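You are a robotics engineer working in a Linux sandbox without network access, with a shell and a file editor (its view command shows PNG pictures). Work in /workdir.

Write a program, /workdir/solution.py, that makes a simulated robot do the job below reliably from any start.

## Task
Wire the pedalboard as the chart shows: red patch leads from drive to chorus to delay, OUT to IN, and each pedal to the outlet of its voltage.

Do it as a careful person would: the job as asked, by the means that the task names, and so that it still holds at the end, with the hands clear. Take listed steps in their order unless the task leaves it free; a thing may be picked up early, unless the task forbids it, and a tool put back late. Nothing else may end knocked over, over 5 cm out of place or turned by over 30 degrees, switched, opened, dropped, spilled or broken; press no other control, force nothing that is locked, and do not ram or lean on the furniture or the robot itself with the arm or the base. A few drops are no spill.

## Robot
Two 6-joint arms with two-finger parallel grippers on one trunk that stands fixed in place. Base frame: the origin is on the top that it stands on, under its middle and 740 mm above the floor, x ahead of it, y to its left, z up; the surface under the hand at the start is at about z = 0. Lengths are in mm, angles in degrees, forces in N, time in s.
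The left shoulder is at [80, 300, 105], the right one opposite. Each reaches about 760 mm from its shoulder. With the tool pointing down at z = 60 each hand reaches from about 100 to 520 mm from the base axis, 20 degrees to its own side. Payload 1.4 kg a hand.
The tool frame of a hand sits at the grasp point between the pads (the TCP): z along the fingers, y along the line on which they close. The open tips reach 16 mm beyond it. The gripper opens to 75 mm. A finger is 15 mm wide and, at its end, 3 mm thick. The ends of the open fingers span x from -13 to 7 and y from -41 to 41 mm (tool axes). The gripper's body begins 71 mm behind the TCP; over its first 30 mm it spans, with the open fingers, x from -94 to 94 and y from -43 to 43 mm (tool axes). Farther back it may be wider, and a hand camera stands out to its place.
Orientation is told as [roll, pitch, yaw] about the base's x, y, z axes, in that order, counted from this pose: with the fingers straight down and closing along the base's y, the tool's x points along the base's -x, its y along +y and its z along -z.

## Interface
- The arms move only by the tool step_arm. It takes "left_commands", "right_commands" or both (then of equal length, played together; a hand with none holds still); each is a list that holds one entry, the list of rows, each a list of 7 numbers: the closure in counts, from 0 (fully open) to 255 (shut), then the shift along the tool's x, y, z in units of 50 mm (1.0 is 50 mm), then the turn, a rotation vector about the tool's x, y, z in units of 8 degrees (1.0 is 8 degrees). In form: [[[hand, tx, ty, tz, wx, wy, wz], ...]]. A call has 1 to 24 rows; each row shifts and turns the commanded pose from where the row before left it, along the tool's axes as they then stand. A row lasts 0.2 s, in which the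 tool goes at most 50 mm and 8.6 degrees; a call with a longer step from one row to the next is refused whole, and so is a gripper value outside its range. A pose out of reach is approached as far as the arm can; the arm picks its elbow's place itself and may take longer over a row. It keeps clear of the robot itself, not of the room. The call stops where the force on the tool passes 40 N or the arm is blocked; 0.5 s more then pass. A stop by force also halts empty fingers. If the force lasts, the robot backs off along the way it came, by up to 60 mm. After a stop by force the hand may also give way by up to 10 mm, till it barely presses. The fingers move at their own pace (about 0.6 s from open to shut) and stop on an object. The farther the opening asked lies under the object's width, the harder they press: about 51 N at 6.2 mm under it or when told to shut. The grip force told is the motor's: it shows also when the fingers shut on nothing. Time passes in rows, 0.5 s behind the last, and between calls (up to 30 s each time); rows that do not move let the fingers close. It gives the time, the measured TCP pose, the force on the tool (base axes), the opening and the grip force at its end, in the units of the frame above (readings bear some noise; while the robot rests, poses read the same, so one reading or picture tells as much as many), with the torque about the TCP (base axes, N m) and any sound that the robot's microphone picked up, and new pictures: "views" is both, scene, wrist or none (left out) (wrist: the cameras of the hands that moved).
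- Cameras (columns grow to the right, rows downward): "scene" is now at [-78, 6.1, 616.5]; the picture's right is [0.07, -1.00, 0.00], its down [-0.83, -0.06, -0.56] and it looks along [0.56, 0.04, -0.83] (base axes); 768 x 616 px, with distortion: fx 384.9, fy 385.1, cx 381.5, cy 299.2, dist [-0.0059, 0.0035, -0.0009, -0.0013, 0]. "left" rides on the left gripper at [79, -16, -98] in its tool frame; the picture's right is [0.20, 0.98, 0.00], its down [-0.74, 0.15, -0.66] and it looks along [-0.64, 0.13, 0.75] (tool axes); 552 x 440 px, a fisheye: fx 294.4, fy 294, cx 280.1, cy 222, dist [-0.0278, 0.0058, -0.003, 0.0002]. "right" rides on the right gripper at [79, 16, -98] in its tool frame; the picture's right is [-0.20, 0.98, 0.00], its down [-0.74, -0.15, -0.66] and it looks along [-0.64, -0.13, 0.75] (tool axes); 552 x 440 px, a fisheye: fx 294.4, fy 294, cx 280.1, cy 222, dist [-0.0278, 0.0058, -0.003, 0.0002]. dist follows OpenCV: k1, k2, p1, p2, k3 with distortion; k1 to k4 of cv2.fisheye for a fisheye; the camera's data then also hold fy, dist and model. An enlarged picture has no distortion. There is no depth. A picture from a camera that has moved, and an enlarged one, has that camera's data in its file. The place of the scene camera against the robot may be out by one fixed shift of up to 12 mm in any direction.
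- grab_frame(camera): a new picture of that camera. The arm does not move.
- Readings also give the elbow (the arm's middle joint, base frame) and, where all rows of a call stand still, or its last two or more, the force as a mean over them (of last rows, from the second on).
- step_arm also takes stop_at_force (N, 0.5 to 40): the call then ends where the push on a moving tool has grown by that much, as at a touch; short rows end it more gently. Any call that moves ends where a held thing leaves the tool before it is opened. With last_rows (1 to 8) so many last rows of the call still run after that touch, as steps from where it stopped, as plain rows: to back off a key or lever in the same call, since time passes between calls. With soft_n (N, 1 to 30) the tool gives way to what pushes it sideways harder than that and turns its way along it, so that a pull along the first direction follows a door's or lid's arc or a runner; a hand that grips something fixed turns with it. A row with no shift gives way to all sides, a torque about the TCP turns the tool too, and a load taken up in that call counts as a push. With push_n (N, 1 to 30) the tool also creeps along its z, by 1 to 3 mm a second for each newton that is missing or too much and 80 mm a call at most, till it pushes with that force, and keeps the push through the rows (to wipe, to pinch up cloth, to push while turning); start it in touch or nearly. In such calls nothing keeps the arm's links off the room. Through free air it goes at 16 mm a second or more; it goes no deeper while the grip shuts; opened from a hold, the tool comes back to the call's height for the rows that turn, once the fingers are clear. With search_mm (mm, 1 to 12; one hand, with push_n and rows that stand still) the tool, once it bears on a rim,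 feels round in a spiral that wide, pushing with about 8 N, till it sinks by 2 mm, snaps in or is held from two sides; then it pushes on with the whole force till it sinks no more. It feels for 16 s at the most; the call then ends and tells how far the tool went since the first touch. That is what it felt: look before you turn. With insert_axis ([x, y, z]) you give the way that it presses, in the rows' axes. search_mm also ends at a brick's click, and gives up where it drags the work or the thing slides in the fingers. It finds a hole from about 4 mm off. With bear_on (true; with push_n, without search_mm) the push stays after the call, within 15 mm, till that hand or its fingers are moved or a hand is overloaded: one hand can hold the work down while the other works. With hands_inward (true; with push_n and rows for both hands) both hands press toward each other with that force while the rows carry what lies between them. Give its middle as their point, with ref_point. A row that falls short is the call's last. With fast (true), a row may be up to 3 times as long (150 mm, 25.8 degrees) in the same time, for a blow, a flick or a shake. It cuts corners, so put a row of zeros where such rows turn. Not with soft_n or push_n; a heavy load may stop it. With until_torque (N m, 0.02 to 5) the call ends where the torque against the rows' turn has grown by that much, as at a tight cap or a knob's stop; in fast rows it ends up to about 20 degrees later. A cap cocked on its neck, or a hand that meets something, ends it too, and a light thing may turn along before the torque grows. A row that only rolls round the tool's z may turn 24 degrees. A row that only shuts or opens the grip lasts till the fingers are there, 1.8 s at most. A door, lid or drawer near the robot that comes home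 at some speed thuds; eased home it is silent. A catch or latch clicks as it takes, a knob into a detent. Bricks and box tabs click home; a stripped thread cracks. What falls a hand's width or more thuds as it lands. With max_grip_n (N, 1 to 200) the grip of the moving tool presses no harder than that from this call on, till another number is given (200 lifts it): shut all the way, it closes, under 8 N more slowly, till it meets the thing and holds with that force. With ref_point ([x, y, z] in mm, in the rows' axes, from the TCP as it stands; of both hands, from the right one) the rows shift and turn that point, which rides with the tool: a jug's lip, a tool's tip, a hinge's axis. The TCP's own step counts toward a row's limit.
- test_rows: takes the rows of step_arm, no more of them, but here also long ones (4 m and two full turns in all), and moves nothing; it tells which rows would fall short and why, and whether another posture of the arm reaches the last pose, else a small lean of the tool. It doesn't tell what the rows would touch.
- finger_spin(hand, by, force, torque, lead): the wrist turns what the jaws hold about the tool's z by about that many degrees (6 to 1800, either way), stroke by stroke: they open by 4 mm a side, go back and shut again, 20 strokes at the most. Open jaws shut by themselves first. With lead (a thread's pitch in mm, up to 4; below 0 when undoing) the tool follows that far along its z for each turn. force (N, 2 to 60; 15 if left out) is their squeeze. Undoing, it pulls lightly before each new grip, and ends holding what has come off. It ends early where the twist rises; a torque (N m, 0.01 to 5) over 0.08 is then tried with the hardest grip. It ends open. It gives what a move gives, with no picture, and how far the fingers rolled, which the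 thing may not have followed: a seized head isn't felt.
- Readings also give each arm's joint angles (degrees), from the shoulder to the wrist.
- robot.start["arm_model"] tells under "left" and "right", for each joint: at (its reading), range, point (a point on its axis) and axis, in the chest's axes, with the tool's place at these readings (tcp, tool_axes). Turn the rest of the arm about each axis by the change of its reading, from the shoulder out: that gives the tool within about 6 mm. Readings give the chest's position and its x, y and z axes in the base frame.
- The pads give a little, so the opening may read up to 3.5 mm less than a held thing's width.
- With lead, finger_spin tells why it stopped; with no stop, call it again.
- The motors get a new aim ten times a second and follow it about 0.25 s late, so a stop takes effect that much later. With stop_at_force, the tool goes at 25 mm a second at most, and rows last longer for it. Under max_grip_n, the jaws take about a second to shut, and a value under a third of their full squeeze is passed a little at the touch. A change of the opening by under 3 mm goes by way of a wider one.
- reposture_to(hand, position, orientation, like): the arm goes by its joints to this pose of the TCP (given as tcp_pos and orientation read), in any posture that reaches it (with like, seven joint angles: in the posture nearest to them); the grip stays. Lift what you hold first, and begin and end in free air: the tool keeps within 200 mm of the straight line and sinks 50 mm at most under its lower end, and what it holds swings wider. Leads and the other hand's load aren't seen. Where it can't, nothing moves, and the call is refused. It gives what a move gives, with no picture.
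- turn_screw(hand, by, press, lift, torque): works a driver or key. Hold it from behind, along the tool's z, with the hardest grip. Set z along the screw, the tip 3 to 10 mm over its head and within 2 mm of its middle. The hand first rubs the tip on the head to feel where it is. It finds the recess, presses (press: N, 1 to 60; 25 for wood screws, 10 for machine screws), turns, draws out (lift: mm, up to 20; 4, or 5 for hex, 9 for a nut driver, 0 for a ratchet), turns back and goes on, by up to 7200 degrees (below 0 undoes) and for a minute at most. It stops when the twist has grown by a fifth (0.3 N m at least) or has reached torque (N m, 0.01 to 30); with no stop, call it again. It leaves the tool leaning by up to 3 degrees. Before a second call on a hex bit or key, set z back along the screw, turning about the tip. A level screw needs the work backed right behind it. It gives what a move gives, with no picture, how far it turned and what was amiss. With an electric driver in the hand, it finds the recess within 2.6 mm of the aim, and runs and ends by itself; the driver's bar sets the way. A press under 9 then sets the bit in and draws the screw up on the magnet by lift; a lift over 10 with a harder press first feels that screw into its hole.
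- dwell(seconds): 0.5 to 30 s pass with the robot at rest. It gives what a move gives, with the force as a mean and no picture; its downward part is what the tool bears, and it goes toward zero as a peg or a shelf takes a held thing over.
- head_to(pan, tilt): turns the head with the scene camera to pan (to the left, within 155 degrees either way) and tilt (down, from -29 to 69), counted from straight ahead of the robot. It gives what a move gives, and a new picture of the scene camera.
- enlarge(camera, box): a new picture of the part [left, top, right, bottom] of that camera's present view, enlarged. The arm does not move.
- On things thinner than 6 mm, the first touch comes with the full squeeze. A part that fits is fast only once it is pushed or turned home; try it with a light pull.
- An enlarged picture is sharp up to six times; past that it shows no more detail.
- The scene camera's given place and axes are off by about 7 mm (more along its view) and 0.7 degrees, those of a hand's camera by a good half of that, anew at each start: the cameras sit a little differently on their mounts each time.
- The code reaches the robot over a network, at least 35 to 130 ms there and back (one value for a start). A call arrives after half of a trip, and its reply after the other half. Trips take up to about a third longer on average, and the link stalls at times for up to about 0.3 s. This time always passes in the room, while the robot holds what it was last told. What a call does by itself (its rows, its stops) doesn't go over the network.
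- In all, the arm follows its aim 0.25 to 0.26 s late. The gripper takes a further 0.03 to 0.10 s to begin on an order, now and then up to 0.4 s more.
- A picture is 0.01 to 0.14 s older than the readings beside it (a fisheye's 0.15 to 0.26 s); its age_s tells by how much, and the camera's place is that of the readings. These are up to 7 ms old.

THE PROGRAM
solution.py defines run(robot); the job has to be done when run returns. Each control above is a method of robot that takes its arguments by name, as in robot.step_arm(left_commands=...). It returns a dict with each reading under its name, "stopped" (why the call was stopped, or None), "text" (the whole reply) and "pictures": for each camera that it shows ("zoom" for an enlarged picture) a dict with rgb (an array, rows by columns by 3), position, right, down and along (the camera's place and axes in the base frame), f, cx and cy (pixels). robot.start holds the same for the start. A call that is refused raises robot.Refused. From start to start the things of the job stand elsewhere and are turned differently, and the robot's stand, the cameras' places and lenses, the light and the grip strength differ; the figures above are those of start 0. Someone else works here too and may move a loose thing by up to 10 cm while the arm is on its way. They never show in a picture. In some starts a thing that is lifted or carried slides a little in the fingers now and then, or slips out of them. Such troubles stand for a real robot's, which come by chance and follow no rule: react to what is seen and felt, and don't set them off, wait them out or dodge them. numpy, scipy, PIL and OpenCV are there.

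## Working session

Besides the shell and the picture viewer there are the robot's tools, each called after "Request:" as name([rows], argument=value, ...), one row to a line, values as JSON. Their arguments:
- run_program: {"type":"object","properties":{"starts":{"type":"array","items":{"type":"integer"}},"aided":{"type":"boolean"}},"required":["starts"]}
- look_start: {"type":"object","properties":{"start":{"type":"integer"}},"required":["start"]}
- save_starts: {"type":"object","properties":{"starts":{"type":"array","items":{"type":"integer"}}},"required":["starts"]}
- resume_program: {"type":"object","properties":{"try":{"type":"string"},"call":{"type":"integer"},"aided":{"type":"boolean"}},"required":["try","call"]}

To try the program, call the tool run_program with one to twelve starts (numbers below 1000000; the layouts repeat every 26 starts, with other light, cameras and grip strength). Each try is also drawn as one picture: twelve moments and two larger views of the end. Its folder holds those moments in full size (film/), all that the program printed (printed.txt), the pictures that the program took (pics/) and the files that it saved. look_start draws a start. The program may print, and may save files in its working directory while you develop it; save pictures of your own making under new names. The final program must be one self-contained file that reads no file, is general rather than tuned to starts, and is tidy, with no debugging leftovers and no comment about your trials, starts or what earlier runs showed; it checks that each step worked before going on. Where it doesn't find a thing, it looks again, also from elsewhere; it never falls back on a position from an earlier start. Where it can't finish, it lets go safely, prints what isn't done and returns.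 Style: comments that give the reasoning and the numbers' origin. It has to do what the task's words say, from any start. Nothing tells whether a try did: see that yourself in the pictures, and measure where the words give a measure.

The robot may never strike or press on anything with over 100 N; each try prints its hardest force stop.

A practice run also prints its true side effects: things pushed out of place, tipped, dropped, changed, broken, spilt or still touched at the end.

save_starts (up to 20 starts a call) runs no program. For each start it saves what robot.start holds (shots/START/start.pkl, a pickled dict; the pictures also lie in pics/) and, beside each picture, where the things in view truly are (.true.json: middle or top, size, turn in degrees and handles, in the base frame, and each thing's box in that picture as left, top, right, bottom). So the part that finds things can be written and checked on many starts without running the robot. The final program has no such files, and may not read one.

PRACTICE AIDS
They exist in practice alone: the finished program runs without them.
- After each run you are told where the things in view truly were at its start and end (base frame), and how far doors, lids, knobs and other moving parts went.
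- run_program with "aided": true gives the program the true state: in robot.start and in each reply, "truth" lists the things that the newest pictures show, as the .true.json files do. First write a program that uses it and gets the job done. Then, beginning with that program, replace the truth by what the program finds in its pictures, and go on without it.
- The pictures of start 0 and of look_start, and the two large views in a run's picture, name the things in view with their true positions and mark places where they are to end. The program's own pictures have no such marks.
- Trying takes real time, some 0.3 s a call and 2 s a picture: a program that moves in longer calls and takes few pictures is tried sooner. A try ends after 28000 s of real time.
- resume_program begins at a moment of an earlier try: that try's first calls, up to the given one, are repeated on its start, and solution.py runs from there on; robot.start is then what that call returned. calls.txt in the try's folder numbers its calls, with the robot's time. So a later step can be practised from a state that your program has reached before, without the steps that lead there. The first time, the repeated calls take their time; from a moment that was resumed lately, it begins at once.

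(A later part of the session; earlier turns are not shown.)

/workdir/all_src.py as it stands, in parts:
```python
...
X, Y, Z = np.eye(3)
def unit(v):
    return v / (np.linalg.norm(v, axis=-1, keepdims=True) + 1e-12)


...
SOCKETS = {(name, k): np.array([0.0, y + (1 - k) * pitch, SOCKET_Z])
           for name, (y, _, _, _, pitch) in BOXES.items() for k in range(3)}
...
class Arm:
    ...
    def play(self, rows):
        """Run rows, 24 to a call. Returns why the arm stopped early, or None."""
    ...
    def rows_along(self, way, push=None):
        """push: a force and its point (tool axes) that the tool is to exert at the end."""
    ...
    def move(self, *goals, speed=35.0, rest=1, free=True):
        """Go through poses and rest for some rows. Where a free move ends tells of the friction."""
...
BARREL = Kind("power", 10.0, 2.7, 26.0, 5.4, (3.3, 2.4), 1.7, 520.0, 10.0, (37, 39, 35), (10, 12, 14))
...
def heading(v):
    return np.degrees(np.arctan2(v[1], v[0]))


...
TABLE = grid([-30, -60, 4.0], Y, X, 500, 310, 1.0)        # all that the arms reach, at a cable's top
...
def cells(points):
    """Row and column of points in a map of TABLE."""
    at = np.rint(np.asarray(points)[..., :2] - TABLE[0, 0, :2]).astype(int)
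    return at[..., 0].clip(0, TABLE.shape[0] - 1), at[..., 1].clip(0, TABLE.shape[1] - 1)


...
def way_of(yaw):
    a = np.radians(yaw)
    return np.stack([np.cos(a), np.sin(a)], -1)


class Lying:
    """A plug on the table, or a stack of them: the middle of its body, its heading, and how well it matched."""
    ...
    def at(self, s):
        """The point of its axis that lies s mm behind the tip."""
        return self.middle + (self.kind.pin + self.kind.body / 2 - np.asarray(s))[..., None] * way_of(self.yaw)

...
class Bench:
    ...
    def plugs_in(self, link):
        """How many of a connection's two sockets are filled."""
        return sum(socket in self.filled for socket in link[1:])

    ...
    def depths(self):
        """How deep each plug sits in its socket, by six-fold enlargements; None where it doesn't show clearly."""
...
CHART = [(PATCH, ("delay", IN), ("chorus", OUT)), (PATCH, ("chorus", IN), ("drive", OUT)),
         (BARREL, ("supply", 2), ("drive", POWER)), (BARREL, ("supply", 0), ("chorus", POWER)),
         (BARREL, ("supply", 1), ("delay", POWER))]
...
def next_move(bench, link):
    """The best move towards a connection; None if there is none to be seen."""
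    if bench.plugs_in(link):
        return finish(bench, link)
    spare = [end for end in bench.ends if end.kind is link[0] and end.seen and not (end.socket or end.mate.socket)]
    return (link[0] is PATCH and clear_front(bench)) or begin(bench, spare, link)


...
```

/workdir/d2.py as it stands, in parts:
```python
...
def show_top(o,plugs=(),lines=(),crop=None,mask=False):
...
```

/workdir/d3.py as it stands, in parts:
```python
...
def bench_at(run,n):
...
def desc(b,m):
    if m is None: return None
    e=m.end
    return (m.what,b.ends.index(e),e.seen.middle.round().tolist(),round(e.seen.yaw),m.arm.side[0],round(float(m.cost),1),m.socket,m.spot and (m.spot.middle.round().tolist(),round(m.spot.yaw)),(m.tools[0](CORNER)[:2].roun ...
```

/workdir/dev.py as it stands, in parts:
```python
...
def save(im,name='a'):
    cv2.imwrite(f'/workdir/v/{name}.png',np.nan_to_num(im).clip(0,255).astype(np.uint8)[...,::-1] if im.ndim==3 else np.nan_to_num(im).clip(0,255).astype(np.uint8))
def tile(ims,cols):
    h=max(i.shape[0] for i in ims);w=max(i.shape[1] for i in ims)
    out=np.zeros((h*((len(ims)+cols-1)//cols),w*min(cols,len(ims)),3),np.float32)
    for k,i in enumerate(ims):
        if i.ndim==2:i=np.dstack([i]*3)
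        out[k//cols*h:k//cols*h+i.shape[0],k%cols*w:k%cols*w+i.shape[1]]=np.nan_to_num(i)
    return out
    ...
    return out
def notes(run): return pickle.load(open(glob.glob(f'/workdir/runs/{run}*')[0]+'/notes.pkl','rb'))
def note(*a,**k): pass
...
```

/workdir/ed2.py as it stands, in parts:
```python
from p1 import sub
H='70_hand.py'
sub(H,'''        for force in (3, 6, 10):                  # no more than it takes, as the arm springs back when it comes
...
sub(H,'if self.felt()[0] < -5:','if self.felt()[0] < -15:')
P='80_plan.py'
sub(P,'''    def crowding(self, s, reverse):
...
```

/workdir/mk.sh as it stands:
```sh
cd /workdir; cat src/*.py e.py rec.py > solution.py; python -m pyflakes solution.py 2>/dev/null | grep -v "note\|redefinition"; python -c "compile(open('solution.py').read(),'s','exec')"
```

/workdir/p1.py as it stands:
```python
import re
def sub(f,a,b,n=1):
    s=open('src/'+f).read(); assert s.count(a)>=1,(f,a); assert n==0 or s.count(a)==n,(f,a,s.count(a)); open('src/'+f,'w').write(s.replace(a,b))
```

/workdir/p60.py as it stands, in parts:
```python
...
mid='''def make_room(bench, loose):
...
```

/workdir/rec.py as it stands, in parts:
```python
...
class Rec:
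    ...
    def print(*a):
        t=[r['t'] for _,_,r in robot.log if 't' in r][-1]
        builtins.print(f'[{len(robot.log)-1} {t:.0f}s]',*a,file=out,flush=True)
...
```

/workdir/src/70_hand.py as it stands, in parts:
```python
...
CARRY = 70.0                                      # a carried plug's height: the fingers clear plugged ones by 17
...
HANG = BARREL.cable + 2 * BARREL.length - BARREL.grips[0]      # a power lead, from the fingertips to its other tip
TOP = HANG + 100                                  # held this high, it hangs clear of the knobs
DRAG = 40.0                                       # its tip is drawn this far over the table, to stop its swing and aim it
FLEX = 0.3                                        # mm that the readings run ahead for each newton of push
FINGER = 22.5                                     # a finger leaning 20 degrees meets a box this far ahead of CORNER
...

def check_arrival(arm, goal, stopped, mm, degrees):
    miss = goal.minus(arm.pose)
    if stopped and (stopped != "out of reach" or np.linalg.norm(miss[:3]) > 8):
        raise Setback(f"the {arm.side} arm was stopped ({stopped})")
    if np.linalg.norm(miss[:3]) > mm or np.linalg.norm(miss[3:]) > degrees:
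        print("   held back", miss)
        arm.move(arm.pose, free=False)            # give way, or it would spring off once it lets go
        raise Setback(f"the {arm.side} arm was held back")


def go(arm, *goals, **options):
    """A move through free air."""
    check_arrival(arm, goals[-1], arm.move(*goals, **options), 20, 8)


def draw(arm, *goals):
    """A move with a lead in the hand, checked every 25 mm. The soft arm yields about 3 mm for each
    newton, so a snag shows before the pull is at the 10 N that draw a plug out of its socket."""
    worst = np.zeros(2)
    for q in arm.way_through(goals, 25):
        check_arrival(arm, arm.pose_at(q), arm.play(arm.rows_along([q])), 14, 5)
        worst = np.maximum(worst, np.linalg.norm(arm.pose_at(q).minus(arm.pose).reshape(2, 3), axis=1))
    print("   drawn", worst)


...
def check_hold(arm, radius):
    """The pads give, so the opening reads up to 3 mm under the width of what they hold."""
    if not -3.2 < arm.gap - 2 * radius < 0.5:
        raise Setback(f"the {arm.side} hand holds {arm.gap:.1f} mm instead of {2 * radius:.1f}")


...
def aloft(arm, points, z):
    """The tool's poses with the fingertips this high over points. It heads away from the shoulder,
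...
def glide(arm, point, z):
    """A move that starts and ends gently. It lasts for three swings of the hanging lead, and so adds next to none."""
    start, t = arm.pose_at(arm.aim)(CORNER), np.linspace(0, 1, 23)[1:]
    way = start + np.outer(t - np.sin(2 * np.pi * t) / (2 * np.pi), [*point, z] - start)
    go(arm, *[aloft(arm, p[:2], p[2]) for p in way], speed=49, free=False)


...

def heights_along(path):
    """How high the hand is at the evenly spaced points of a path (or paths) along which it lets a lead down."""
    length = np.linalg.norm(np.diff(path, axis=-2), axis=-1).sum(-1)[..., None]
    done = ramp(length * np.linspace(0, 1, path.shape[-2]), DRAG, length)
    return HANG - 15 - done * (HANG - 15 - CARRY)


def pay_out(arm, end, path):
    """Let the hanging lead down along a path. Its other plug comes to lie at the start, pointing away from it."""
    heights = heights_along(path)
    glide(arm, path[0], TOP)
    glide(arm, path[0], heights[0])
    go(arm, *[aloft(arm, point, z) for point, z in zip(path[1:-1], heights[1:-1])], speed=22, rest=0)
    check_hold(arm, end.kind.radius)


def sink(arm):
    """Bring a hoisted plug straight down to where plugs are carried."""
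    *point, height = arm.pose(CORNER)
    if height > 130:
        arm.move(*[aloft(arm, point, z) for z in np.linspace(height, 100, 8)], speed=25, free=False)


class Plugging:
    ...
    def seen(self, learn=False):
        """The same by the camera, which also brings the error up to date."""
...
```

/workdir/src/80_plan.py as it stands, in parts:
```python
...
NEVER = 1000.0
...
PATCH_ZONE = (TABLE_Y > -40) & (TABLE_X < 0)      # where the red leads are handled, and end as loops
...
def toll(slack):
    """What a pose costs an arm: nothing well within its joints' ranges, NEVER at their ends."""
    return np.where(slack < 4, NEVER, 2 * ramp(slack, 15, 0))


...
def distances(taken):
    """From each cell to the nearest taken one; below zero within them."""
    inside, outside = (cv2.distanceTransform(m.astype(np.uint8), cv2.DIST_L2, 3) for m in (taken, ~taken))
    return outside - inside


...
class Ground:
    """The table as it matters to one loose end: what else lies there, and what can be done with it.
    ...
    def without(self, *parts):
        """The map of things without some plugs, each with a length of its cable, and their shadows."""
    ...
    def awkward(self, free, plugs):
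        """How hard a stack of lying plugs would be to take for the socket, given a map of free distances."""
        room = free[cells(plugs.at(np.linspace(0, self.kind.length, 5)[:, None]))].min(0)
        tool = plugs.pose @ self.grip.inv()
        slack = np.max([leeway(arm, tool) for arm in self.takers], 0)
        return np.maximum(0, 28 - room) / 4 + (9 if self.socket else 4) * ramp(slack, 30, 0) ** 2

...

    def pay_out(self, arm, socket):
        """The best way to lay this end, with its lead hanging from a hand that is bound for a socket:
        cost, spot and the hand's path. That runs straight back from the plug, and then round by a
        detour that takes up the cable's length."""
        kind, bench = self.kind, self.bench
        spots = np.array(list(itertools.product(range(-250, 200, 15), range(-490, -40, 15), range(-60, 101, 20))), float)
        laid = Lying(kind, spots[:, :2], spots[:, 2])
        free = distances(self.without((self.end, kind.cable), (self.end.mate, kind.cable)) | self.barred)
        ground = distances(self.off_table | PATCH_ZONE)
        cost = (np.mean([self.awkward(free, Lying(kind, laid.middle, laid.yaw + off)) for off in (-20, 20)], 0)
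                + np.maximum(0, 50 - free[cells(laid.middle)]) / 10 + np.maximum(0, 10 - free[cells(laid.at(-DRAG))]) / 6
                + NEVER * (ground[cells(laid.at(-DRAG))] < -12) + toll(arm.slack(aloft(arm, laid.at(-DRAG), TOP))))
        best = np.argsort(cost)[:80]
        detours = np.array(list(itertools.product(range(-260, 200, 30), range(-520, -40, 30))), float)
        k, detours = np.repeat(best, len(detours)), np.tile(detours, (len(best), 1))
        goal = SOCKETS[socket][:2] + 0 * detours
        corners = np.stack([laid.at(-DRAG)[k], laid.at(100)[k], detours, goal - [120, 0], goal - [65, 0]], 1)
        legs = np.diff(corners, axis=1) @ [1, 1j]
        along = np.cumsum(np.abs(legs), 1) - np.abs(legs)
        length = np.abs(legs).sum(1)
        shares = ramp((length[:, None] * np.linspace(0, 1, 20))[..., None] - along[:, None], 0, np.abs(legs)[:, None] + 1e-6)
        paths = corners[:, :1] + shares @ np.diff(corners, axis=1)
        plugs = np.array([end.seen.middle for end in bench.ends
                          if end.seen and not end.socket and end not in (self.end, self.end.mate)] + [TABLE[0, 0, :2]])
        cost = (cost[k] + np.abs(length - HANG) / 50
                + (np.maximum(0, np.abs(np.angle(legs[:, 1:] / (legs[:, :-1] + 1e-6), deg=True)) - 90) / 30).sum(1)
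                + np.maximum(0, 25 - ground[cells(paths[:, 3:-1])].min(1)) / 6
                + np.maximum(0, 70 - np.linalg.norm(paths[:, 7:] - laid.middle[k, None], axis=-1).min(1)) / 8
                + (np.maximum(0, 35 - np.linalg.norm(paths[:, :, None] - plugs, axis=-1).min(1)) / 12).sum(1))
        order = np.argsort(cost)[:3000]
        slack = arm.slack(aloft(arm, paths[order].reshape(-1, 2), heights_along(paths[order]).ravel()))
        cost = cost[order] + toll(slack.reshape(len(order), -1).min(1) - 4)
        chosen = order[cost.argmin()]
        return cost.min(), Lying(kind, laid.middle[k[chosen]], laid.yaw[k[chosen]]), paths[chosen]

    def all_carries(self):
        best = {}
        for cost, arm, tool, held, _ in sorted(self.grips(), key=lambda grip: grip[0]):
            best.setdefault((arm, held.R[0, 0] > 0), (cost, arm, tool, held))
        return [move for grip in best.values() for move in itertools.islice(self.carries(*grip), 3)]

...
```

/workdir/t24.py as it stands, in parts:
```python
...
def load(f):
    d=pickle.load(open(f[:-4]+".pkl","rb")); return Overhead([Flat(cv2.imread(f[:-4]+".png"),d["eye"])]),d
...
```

View /workdir/v/a.png

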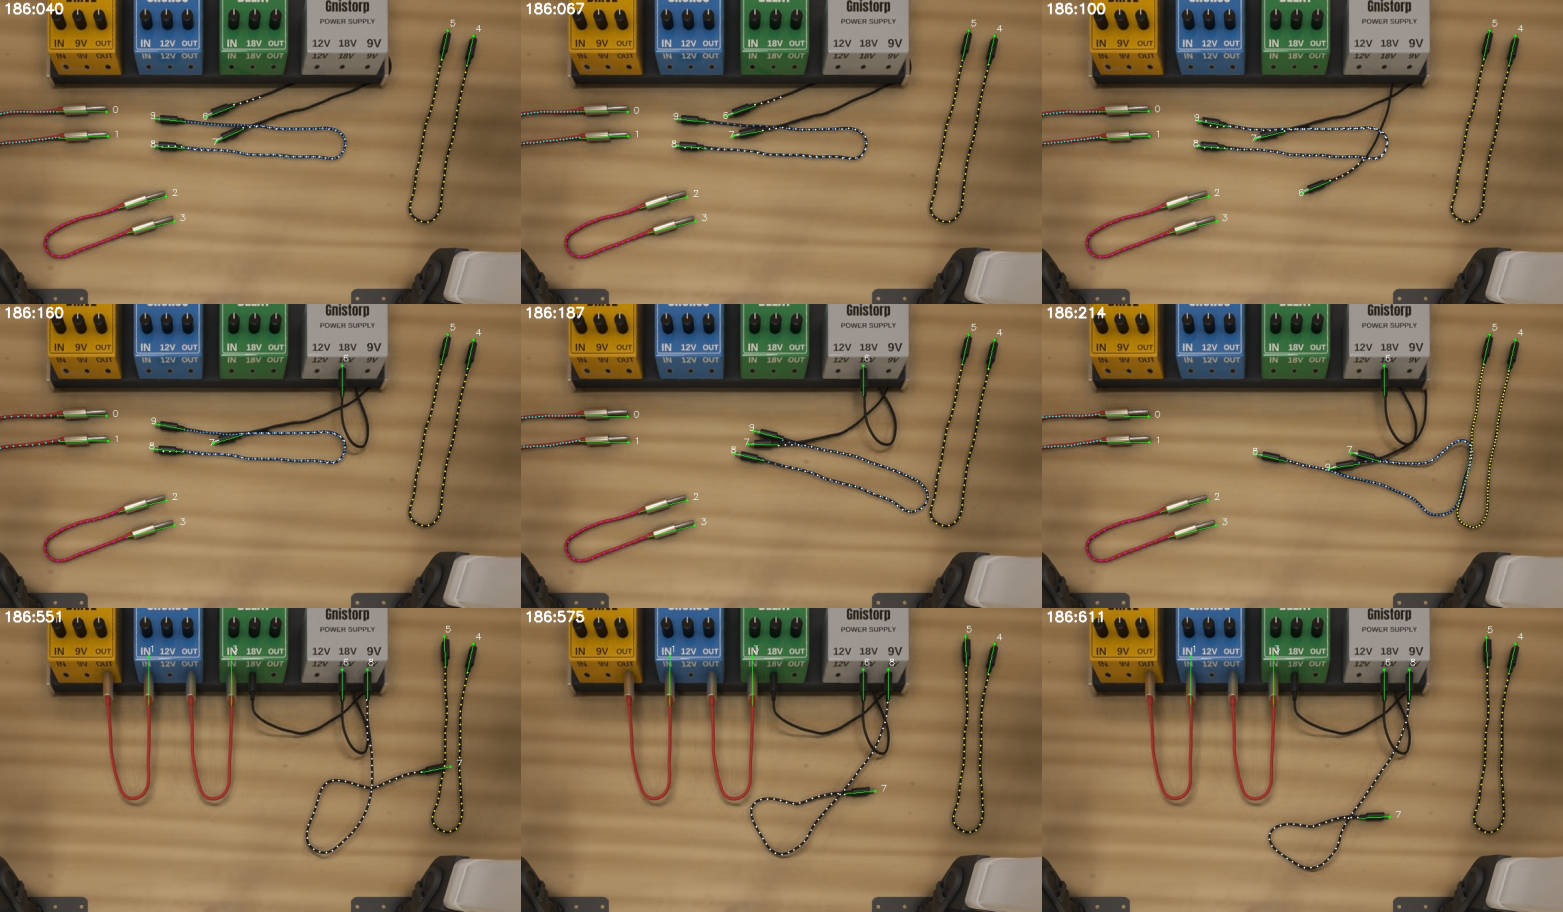

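```bash
cd /workdir && cat > po.py <<'EOF'
from dev import *
ims=[]
only=os.environ.get('ONLY')
for d in sorted(sum([glob.glob(f'runs/{r}*') for r in sys.argv[1:]],[])):
    nts=pickle.load(open(d+'/notes.pkl','rb'))
    for i,(w,n,k) in enumerate(nts):
        if w=='move' and k['path'] is not None:
            nxt=[(m,kk) for ww,m,kk in nts[i:] if ww=='look']
            if not nxt: continue
            m,kk=nxt[0]; mid,yaw=k['spot']
            relay=mid[1]>-260 and mid[0]<0
            if only and relay!=(only=='relay'): continue
            c=[(np.linalg.norm(e[0][0]-mid),e[0]) for e,s in list(zip(kk['ends'],kk['sockets']))[4:] if e[0] and not s]
            best=min(c,key=lambda t:t[0])[1] if c else None
            print(d[5:],n,mid,yaw,best and ((best[0]-mid).round(),round((best[1]-yaw+180)%360-180)))
            im=cv2.imread(f'{d}/top_{m:03d}.jpg')[:,:,::-1].copy()
            P=lambda p:(int(im.shape[1]-1-cells(p)[1]),int(im.shape[0]-1-cells(p)[0]))
            for p in k['path']: cv2.circle(im,P(p),3,(255,0,0),-1)
            L=Lying(BARREL,mid,yaw); cv2.line(im,P(L.at(0.)),P(L.at(46.)),(0,0,255),3)
            im=im[150:610,380:960].copy(); cv2.putText(im,d.split('start')[1]+':'+str(n),(5,20),0,.7,(255,255,255),2)
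            ims.append(cv2.resize(im,None,fx=.55,fy=.55,interpolation=cv2.INTER_AREA))
save(tile(ims[-20:],5))
EOF
ONLY=relay python po.py 028 030 032
```

```text
028_start142 276 [-130. -115.] -40.0 (array([ 75., -61.]), 69)
028_start143 95 [-100. -100.] -20.0 (array([ 27., -23.]), 36)
030_start144 96 [-100. -100.] -20.0 (array([27., -4.]), 65)
030_start146 309 [-175. -145.] -60.0 (array([  3., -81.]), -93)
030_start147 96 [-115. -130.] -60.0 (array([ 12., -40.]), 52)
030_start148 378 [-115. -115.] -40.0 (array([ 56., -44.]), 76)
030_start150 178 [-100. -100.] -20.0 (array([ 28., -31.]), 28)
030_start160 342 [-100. -115.] -40.0 (array([ 35., -34.]), 58)
030_start163 99 [-115. -100.] -20.0 (array([ 30., -10.]), 71)
030_start165 96 [-115. -130.] -60.0 (array([  54., -168.]), 4)
032_start186 221 [-175. -160.] -60.0 (array([62., 55.]), 170)
032_start190 124 [-100. -100.] -20.0 (array([44., 12.]), 43)
```

View /workdir/v/a.png

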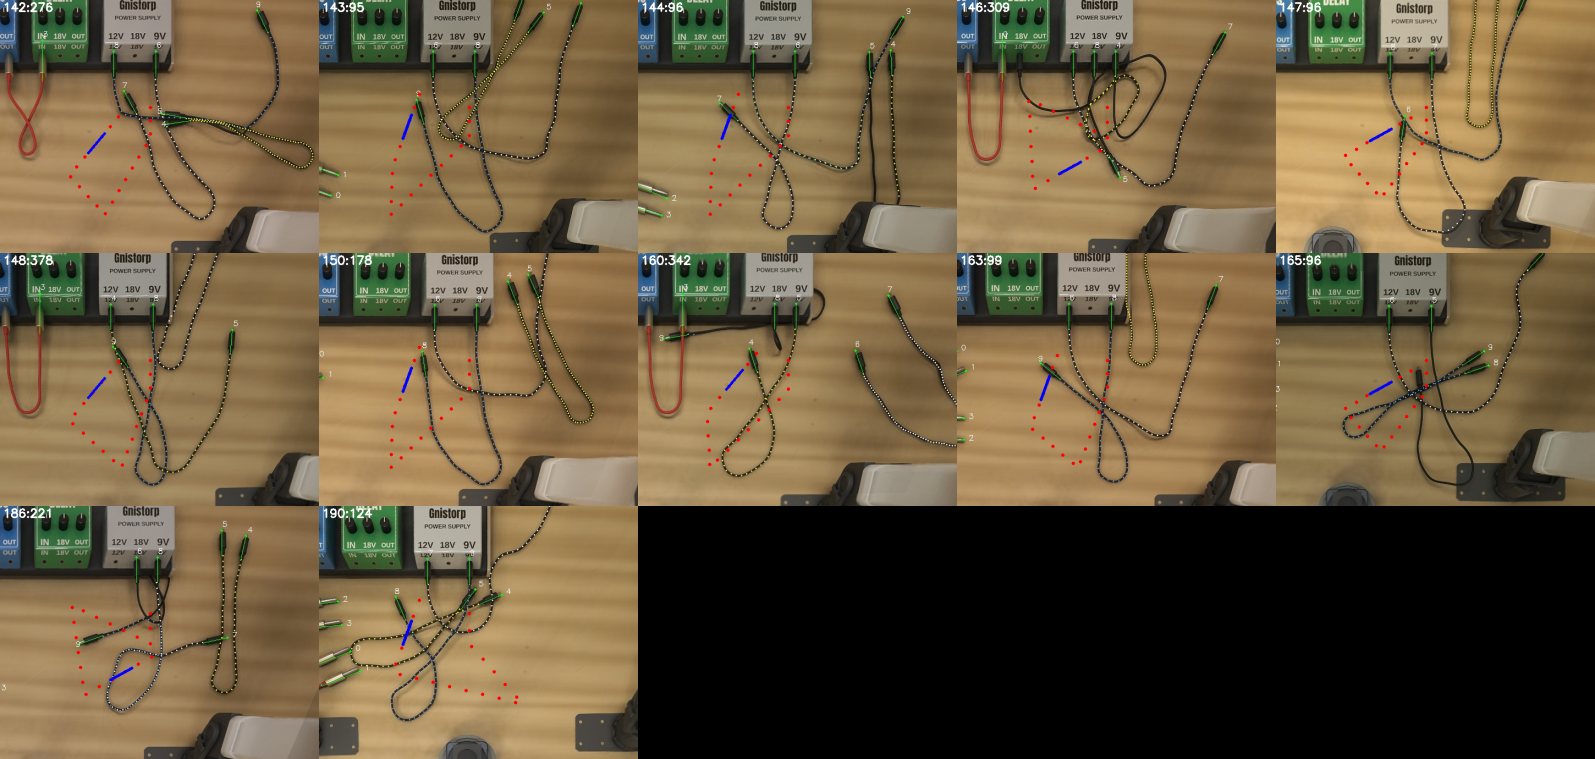

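```bash
cd /workdir && ONLY=park python po.py 028 030 032
```

```text
028_start142 45 [  50. -460.] 20.0 (array([41., 41.]), -34)
028_start142 467 [  35. -430.] 20.0 (array([12., 42.]), -53)
028_start143 45 [  65. -430.] 20.0 (array([38., 22.]), -40)
028_start143 356 [  50. -430.] 20.0 (array([102.,  19.]), -41)
030_start144 45 [  50. -460.] 20.0 (array([33., 48.]), -51)
030_start144 428 [  35. -460.] 20.0 (array([24., 41.]), -50)
030_start146 45 [  20. -445.] 0.0 (array([34., 29.]), -29)
030_start147 45 [  95. -445.] 20.0 (array([28., 58.]), -41)
030_start147 366 [  95. -460.] 20.0 (array([ 75., 114.]), -25)
030_start147 386 [  95. -460.] 20.0 (array([33., 45.]), -41)
030_start148 45 [  50. -430.] 20.0 (array([33., 41.]), -17)
030_start148 519 [-160. -295.] -60.0 (array([326., -53.]), 31)
030_start148 563 [-160. -295.] -60.0 (array([325., -53.]), 30)
030_start148 672 [   5. -445.] 40.0 (array([31., 46.]), -42)
030_start150 47 [  50. -400.] 20.0 (array([21., 71.]), 3)
030_start150 456 [  20. -430.] 20.0 (array([18., 34.]), -40)
030_start152 45 [  35. -445.] 20.0 (array([29., 41.]), -37)
030_start152 312 [-100. -295.] -60.0 (array([ 13., -56.]), -16)
030_start160 45 [ -10. -445.] 20.0 (array([58., 50.]), -27)
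030_start160 546 [  35. -445.] 20.0 (array([55., 37.]), -46)
030_start163 45 [   5. -445.] 20.0 (array([45., 42.]), -42)
030_start163 434 [  20. -460.] 0.0 (array([50.,  6.]), -5)
030_start164 44 [  65. -460.] 20.0 (array([31., 48.]), -33)
030_start164 96 [ -85. -310.] -60.0 (array([ -6., -14.]), 27)
030_start164 583 [ -85. -265.] -20.0 None
030_start165 42 [  95. -460.] 20.0 (array([22., 46.]), -62)
030_start165 384 [  95. -400.] 40.0 None
030_start165 430 [ 110. -430.] 20.0 None
030_start165 475 [ 110. -370.] 40.0 None
030_start165 547 [ 110. -430.] 20.0 None
032_start186 712 [  35. -460.] 20.0 (array([22., 44.]), -57)
032_start190 49 [  95. -445.] 20.0 (array([163.,  42.]), -35)
032_start190 630 [ -85. -265.] -20.0 (array([153., -54.]), -15)
```

View /workdir/v/a.png

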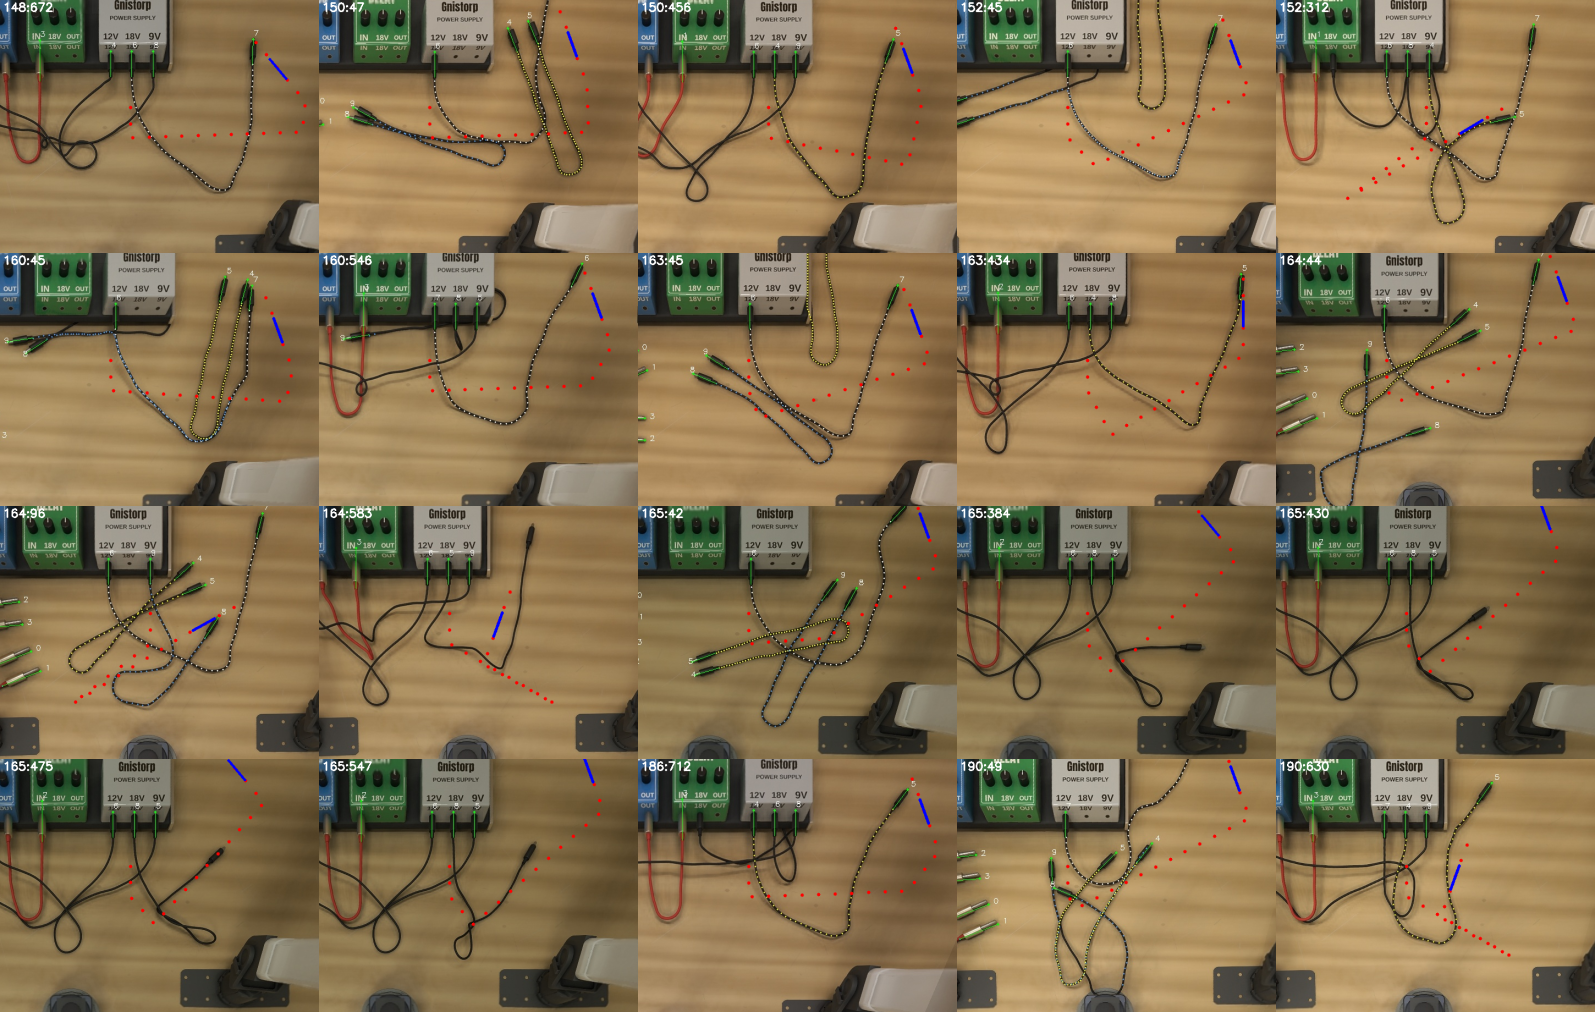

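```bash
cd /workdir && cat > ed3.py <<'EOF'
from p1 import sub
import re
P='80_plan.py'
s=open('src/'+P).read()
a=s.index('    def pay_out(self, arm, socket):'); b=s.index('    def all_carries(self):')
s=s[:a]+'''    def pay_out(self, arm, socket):
        """The best way to lay this end, with its lead hanging from a hand that is bound for a socket:
        cost, spot and the hand's path. A lead keeps the fold at its middle, so it comes to lie as a V
        from where the plug lands to the socket, with legs that span 220 mm. The hand follows that
        V, as far towards the robot as it reaches."""
        kind, bench, goal = self.kind, self.bench, SOCKETS[socket][:2]
        chords = np.array(list(itertools.product(range(-120, 270, 15), range(-345, 190, 15))), float)
        chords = chords[(np.abs(chords[:, 1]) > np.maximum(60, np.abs(chords[:, 0]))) & (np.linalg.norm(chords, axis=1) < 400)]
        landings = goal + (kind.home - kind.length) * X[:2] + chords
        depth = np.sqrt(220 ** 2 - (chords ** 2).sum(1, keepdims=True) / 4)
        backs = depth * np.sign(chords[:, 1:]) * unit(chords) @ [[0, 1], [-1, 0]]
        yaws = heading((chords / 2 - backs).T)
        laid = Lying(kind, landings - 35 * way_of(yaws), yaws)
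        free = distances(self.without((self.end, kind.cable), (self.end.mate, kind.cable)) | self.barred)
        ground = distances(self.off_table | PATCH_ZONE)
        cost = (np.minimum(self.awkward(free, laid), 5 + Ground(bench, self.end).awkward(free, laid))     # or one move more
                + np.maximum(0, 50 - free[cells(laid.middle)]) / 10 + np.maximum(0, 10 - free[cells(landings)]) / 6
                + NEVER * (ground[cells(landings)] < 5) + toll(arm.slack(aloft(arm, landings, TOP))))
        k, shares = (a.ravel() for a in np.meshgrid(np.argsort(cost)[:150], (1.1, 0.9, 0.7, 0.5)))
        folds = landings[k] - chords[k] / 2 + shares[:, None] * backs[k]
        front = goal - [120, 0] + 0 * folds
        paths = np.concatenate([np.linspace(landings[k], folds, 9, False), np.linspace(folds, front, 8, False),
                                np.linspace(front, front + [55, 0], 3)]).swapaxes(0, 1)
        plugs = np.array([end.seen.middle for end in bench.ends
                          if end.seen and not end.socket and end not in (self.end, self.end.mate)] + [TABLE[0, 0, :2]])
        slack = arm.slack(aloft(arm, paths.reshape(-1, 2), np.tile(PAYING_OUT, len(k)))).reshape(len(k), -1).min(1)
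        cost = (cost[k] + 4 * (1.1 - shares) + toll(slack - 4) + np.maximum(0, 25 - ground[cells(paths[:, 3:-1])].min(1)) / 6
                + (np.maximum(0, 35 - np.linalg.norm(paths[:, :, None] - plugs, axis=-1).min(1)) / 12).sum(1))
        best = cost.argmin()
        return cost[best], Lying(kind, laid.middle[k[best]], yaws[k[best]]), paths[best]

'''+s[b:]
open('src/'+P,'w').write(s)
H='70_hand.py'
s=open('src/'+H).read()
a=s.index('def heights_along(path):'); b=s.index('def sink(arm):')
s=s[:a]+'''def pay_out(arm, end, path):
    """Let the hanging lead down along a path. Its other plug comes to lie at the start, pointing away from it."""
    glide(arm, path[0], TOP)
    glide(arm, path[0], PAYING_OUT[0])
    go(arm, *[aloft(arm, point, z) for point, z in zip(path[1:-1], PAYING_OUT[1:-1])], speed=22, rest=0)
    check_hold(arm, end.kind.radius)


'''+s[b:]
open('src/'+H,'w').write(s)
sub(H,'''DRAG = 40.0                                       # its tip is drawn this far over the table, to stop its swing and aim it
''','''# The hand's heights as it lets a lead down. At first it draws the tip over the table, to stop its swing and aim it.
PAYING_OUT = np.r_[HANG - 15, HANG - 15, np.linspace(HANG - 30, CARRY, 18)]
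''')
sub(H,'def check_arrival(arm, goal, stopped, mm, degrees):','def check_arrival(arm, goal, stopped):')
sub(H,'''    if np.linalg.norm(miss[:3]) > mm or np.linalg.norm(miss[3:]) > degrees:
''','''    if np.linalg.norm(miss[:3]) > 20 or np.linalg.norm(miss[3:]) > 7:     # friction leaves up to 14 mm and 3 degrees
''')
sub(H,'arm.move(*goals, **options), 20, 8)','arm.move(*goals, **options))')
sub(H,'arm.play(arm.rows_along([q])), 14, 5)','arm.play(arm.rows_along([q])))')
EOF
PYTHONPATH=. python ed3.py; sh mk.sh; cat > t55.py <<'EOF'
from d3 import *
import time
ims=[]
for a in sys.argv[1:]:
    r,calls=a.split(':')
    looks=[i for w,i,k in notes(r.replace('/','_start')) if w=='look']
    for c in calls.split(','):
        n=[i for i in looks if i<=int(c)][-1]
        b=bench_at(r,n); t=time.time()
        link=next(l for l in CHART if b.plugs_in(l)<2)
        m=next_move(b,link)
        print(r,n,desc(b,m),round(time.time()-t,1),flush=True)
        if m is None: continue
        im=show_top(b.overhead,[m.end.seen,m.spot] if m.spot else [m.end.seen],[])
        P=lambda p:(int(im.shape[1]-1-cells(p)[1]),int(im.shape[0]-1-cells(p)[0]))
        for p in (m.path if m.path is not None else []): cv2.circle(im,P(p),3,(255,0,0),-1)
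        im=im[100:610,300:960].copy(); cv2.putText(im,r[4:]+':'+str(n),(5,20),0,.7,(255,255,255),2); ims.append(cv2.resize(im,None,fx=.48,fy=.48,interpolation=cv2.INTER_AREA))
save(tile(ims,5),os.environ.get('OUT','a'))
EOF
python t55.py 030/144:45,96,428 030/146:45,309 030/147:96,366 030/148:378,672 030/152:312 030/160:342 030/164:44,96 030/165:42,96,384 032/186:221 032/190:124,630 028/142:276 2>&1 | grep -v "^   "
```

```text
030/144 40 ('hoist', 8, [-140.0, -103.0], 82, 'r', 1.4, ('supply', 0), ([-121.0, -252.0], -44), '') 0.4
030/144 91 ('hoist', 6, [-111.0, 21.0], 106, 'r', 2.9, ('supply', 2), ([-83.0, -92.0], 24), '') 0.3
030/144 423 ('hoist', 4, [16.0, -400.0], 0, 'r', 7.0, ('supply', 1), ([-119.0, -241.0], -48), '') 0.3
030/146 40 ('hoist', 6, [-173.0, 30.0], 101, 'r', 1.4, ('supply', 0), ([40.0, -451.0], -34), '') 0.3
030/146 306 ('hoist', 4, [-21.0, -289.0], -63, 'r', 5.0, ('supply', 2), ([36.0, -345.0], 20), '') 1.3
030/147 91 ('hoist', 7, [-146.0, -21.0], 87, 'r', 1.8, ('supply', 2), ([-83.0, -92.0], 24), '') 0.3
030/147 361 ('hoist', 4, [170.0, -346.0], -5, 'r', 1.9, ('supply', 1), ([124.0, -426.0], -9), '') 0.4
030/148 373 ('hoist', 8, [-166.0, -269.0], 75, 'r', 1.6, ('supply', 2), ([-83.0, -92.0], 24), '') 0.4
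030/148 668 ('hoist', 6, [165.0, -347.0], -30, 'r', 4.2, ('supply', 1), ([-119.0, -241.0], -48), '') 0.4
030/152 308 ('hoist', 4, [197.0, -325.0], -22, 'r', 2.6, ('supply', 2), ([-96.0, -285.0], -31), '') 0.4
030/160 337 ('hoist', 5, [65.0, -344.0], -13, 'r', 1.7, ('supply', 2), ([-118.0, -261.0], -51), '') 1.2
030/164 40 ('hoist', 8, [-75.0, -142.0], 76, 'r', 1.8, ('supply', 0), ([129.0, -453.0], -30), '') 0.7
030/164 90 ('hoist', 9, [-69.0, -105.0], -1, 'l', 2.3, ('supply', 2), ([-96.0, -269.0], -32), '') 0.4
030/165 40 ('hoist', 6, [-82.0, -50.0], 122, 'r', 8.8, ('supply', 0), ([112.0, -441.0], -26), '') 1.0
030/165 91 ('hoist', 5, [-145.0, -60.0], 110, 'r', 1.3, ('supply', 2), ([-83.0, -92.0], 24), '') 0.4
030/165 377 ('hoist', 8, [-82.0, -305.0], -71, 'r', 5.9, ('supply', 1), ([126.0, -464.0], -21), '') 2.9
032/186 214 ('hoist', 8, [-103.0, -17.0], 77, 'r', 2.0, ('supply', 2), ([64.0, -447.0], -9), '') 0.1
032/190 111 ('hoist', 9, [-73.0, -112.0], 2, 'l', 7.0, ('supply', 2), ([-83.0, -92.0], 24), '') 0.8
032/190 617 ('hoist', 4, [-152.0, -103.0], -35, 'l', 8.0, ('supply', 1), ([-83.0, -269.0], -22), '') 2.7
028/142 271 ('hoist', 6, [108.0, -361.0], 32, 'r', 1.1, ('supply', 2), ([-83.0, -92.0], 24), '') 0.3
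```

View /workdir/v/a.png

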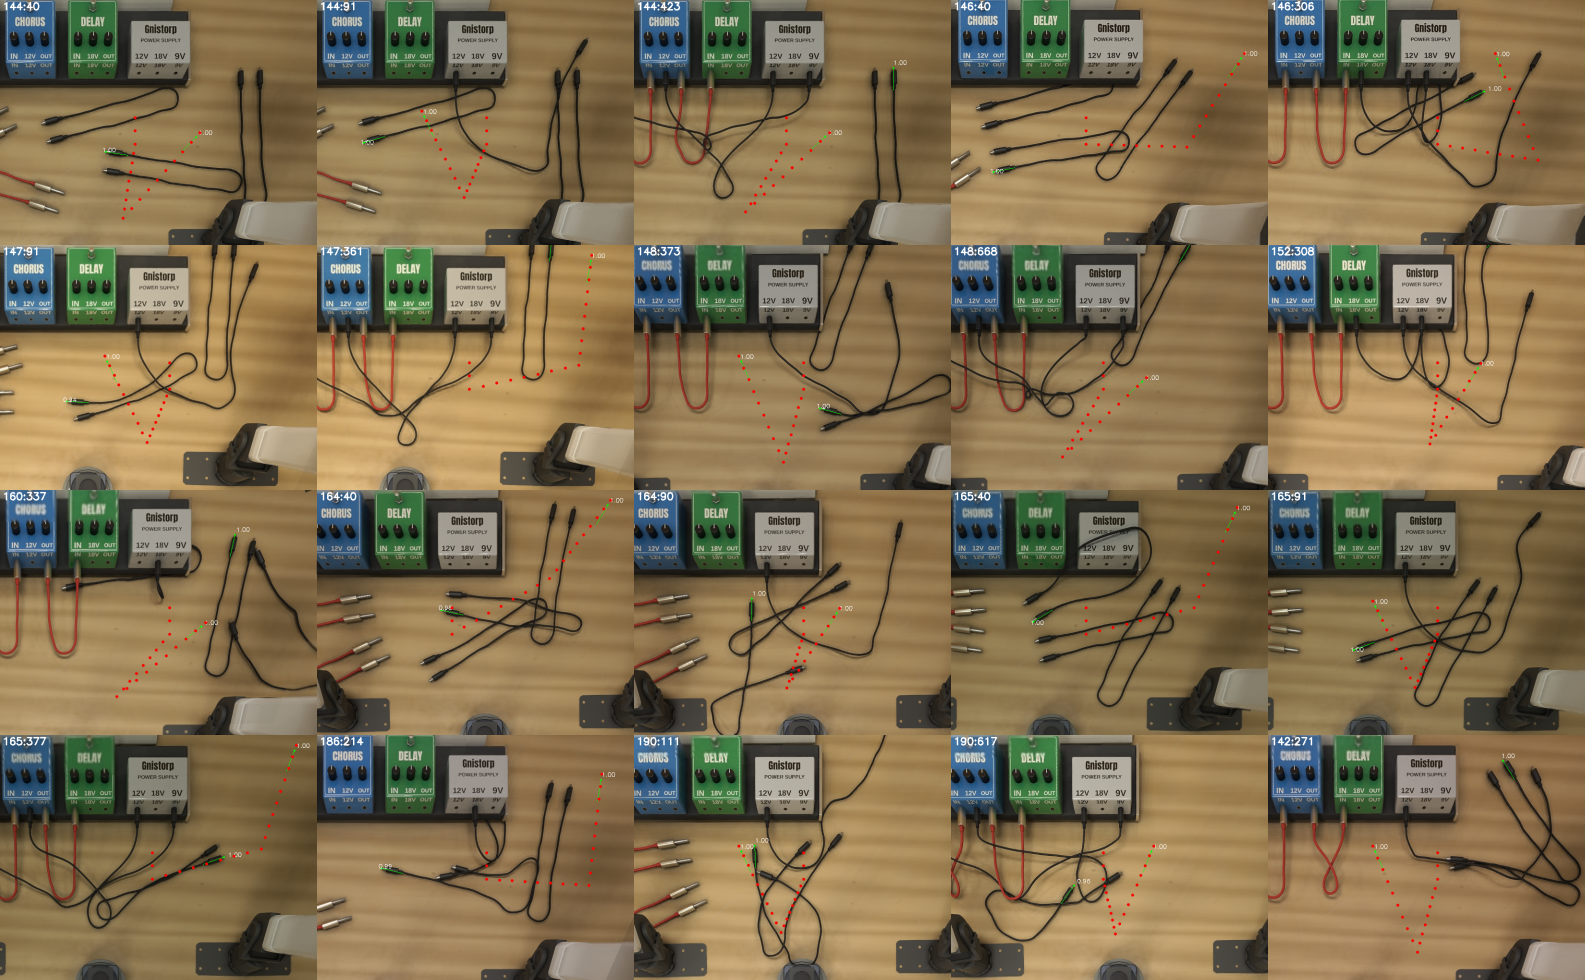

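```bash
cd /workdir && cat > ed4.py <<'EOF'
from p1 import sub
P='80_plan.py'
sub(P,'''        chords = chords[(np.abs(chords[:, 1]) > np.maximum(60, np.abs(chords[:, 0]))) & (np.linalg.norm(chords, axis=1) < 400)]
''','''        chords = chords[(np.abs(chords[:, 1]) > np.maximum(60, np.abs(chords[:, 0]))) & (np.linalg.norm(chords, axis=1) < 380)]
        widths = np.linalg.norm(chords, axis=1)
''')
sub(P,'''        depth = np.sqrt(220 ** 2 - (chords ** 2).sum(1, keepdims=True) / 4)
        backs = depth * np.sign(chords[:, 1:]) * unit(chords) @ [[0, 1], [-1, 0]]
        yaws = heading((chords / 2 - backs).T)
''','''        depths = np.sqrt(250 ** 2 - widths ** 2 / 4) * np.sign(chords[:, 1])
        backs = depths[:, None] * unit(chords) @ [[0, 1], [-1, 0]]
        yaws = heading((chords / 2 - 0.7 * backs).T)              # the legs splay outwards
''')
sub(P,'with legs that span 220 mm','with legs that span 250 mm')
sub(P,'''                + NEVER * (ground[cells(landings)] < 5) + toll''','''                + np.abs(widths - 300) / 70                       # a narrow V tends to twist
                + NEVER * (ground[cells(landings)] < 5) + toll''')
sub(P,'(1.1, 0.9, 0.7, 0.5)','(1, 0.8, 0.6, 0.4)')
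sub(P,'4 * (1.1 - shares)','3 * (1 - shares)')
EOF
PYTHONPATH=. python ed4.py; sh mk.sh; python t55.py 030/144:45,96,428 030/146:45,309 030/147:96,366 030/148:378,672 030/152:312 030/160:342 030/164:44,96 030/165:42,96,384 032/186:221 032/190:124,630 028/142:276 2>&1 | grep -v "^   " | cut -d' ' -f1-3,8-
```

```text
030/144 40 ('hoist', 'r', 1.4, ('supply', 0), ([55.0, -451.0], -35), '') 0.4
030/144 91 ('hoist', 'r', 2.9, ('supply', 2), ([52.0, -470.0], -22), '') 0.3
030/144 423 ('hoist', 'r', 7.0, ('supply', 1), ([80.0, -422.0], -16), '') 0.3
030/146 40 ('hoist', 'r', 1.4, ('supply', 0), ([52.0, -411.0], -26), '') 0.3
030/146 306 ('hoist', 'r', 5.0, ('supply', 2), ([37.0, -469.0], -24), '') 1.3
030/147 91 ('hoist', 'r', 1.8, ('supply', 2), ([110.0, -447.0], -10), '') 0.3
030/147 361 ('hoist', 'r', 1.9, ('supply', 1), ([124.0, -399.0], -6), '') 0.4
030/148 373 ('hoist', 'r', 1.6, ('supply', 2), ([-82.0, -95.0], 28), '') 0.4
030/148 668 ('hoist', 'r', 4.2, ('supply', 1), ([80.0, -422.0], -16), '') 0.4
030/152 308 ('hoist', 'r', 2.6, ('supply', 2), ([-107.0, -295.0], -42), '') 0.4
030/160 337 ('hoist', 'r', 1.7, ('supply', 2), ([37.0, -469.0], -24), '') 1.2
030/164 40 ('hoist', 'r', 3.0, ('supply', 0), ([114.0, -454.0], -30), '') 1.1
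030/164 90 ('hoist', 'l', 2.3, ('supply', 2), ([-95.0, -268.0], -35), '') 0.4
030/165 40 ('hoist', 'r', 8.8, ('supply', 0), ([139.0, -363.0], -5), '') 0.9
030/165 91 ('hoist', 'r', 1.3, ('supply', 2), ([-82.0, -95.0], 28), '') 0.4
030/165 377 ('hoist', 'r', 5.9, ('supply', 1), ([124.0, -399.0], -6), '') 3.0
032/186 214 ('hoist', 'r', 2.0, ('supply', 2), ([66.0, -458.0], -17), '') 0.1
032/190 111 ('hoist', 'l', 7.0, ('supply', 2), ([-142.0, -287.0], -63), '') 0.8
032/190 617 ('hoist', 'l', 8.0, ('supply', 1), ([-155.0, -265.0], -67), '') 2.8
028/142 271 ('hoist', 'r', 1.1, ('supply', 2), ([-81.0, -81.0], 30), '') 0.3
```

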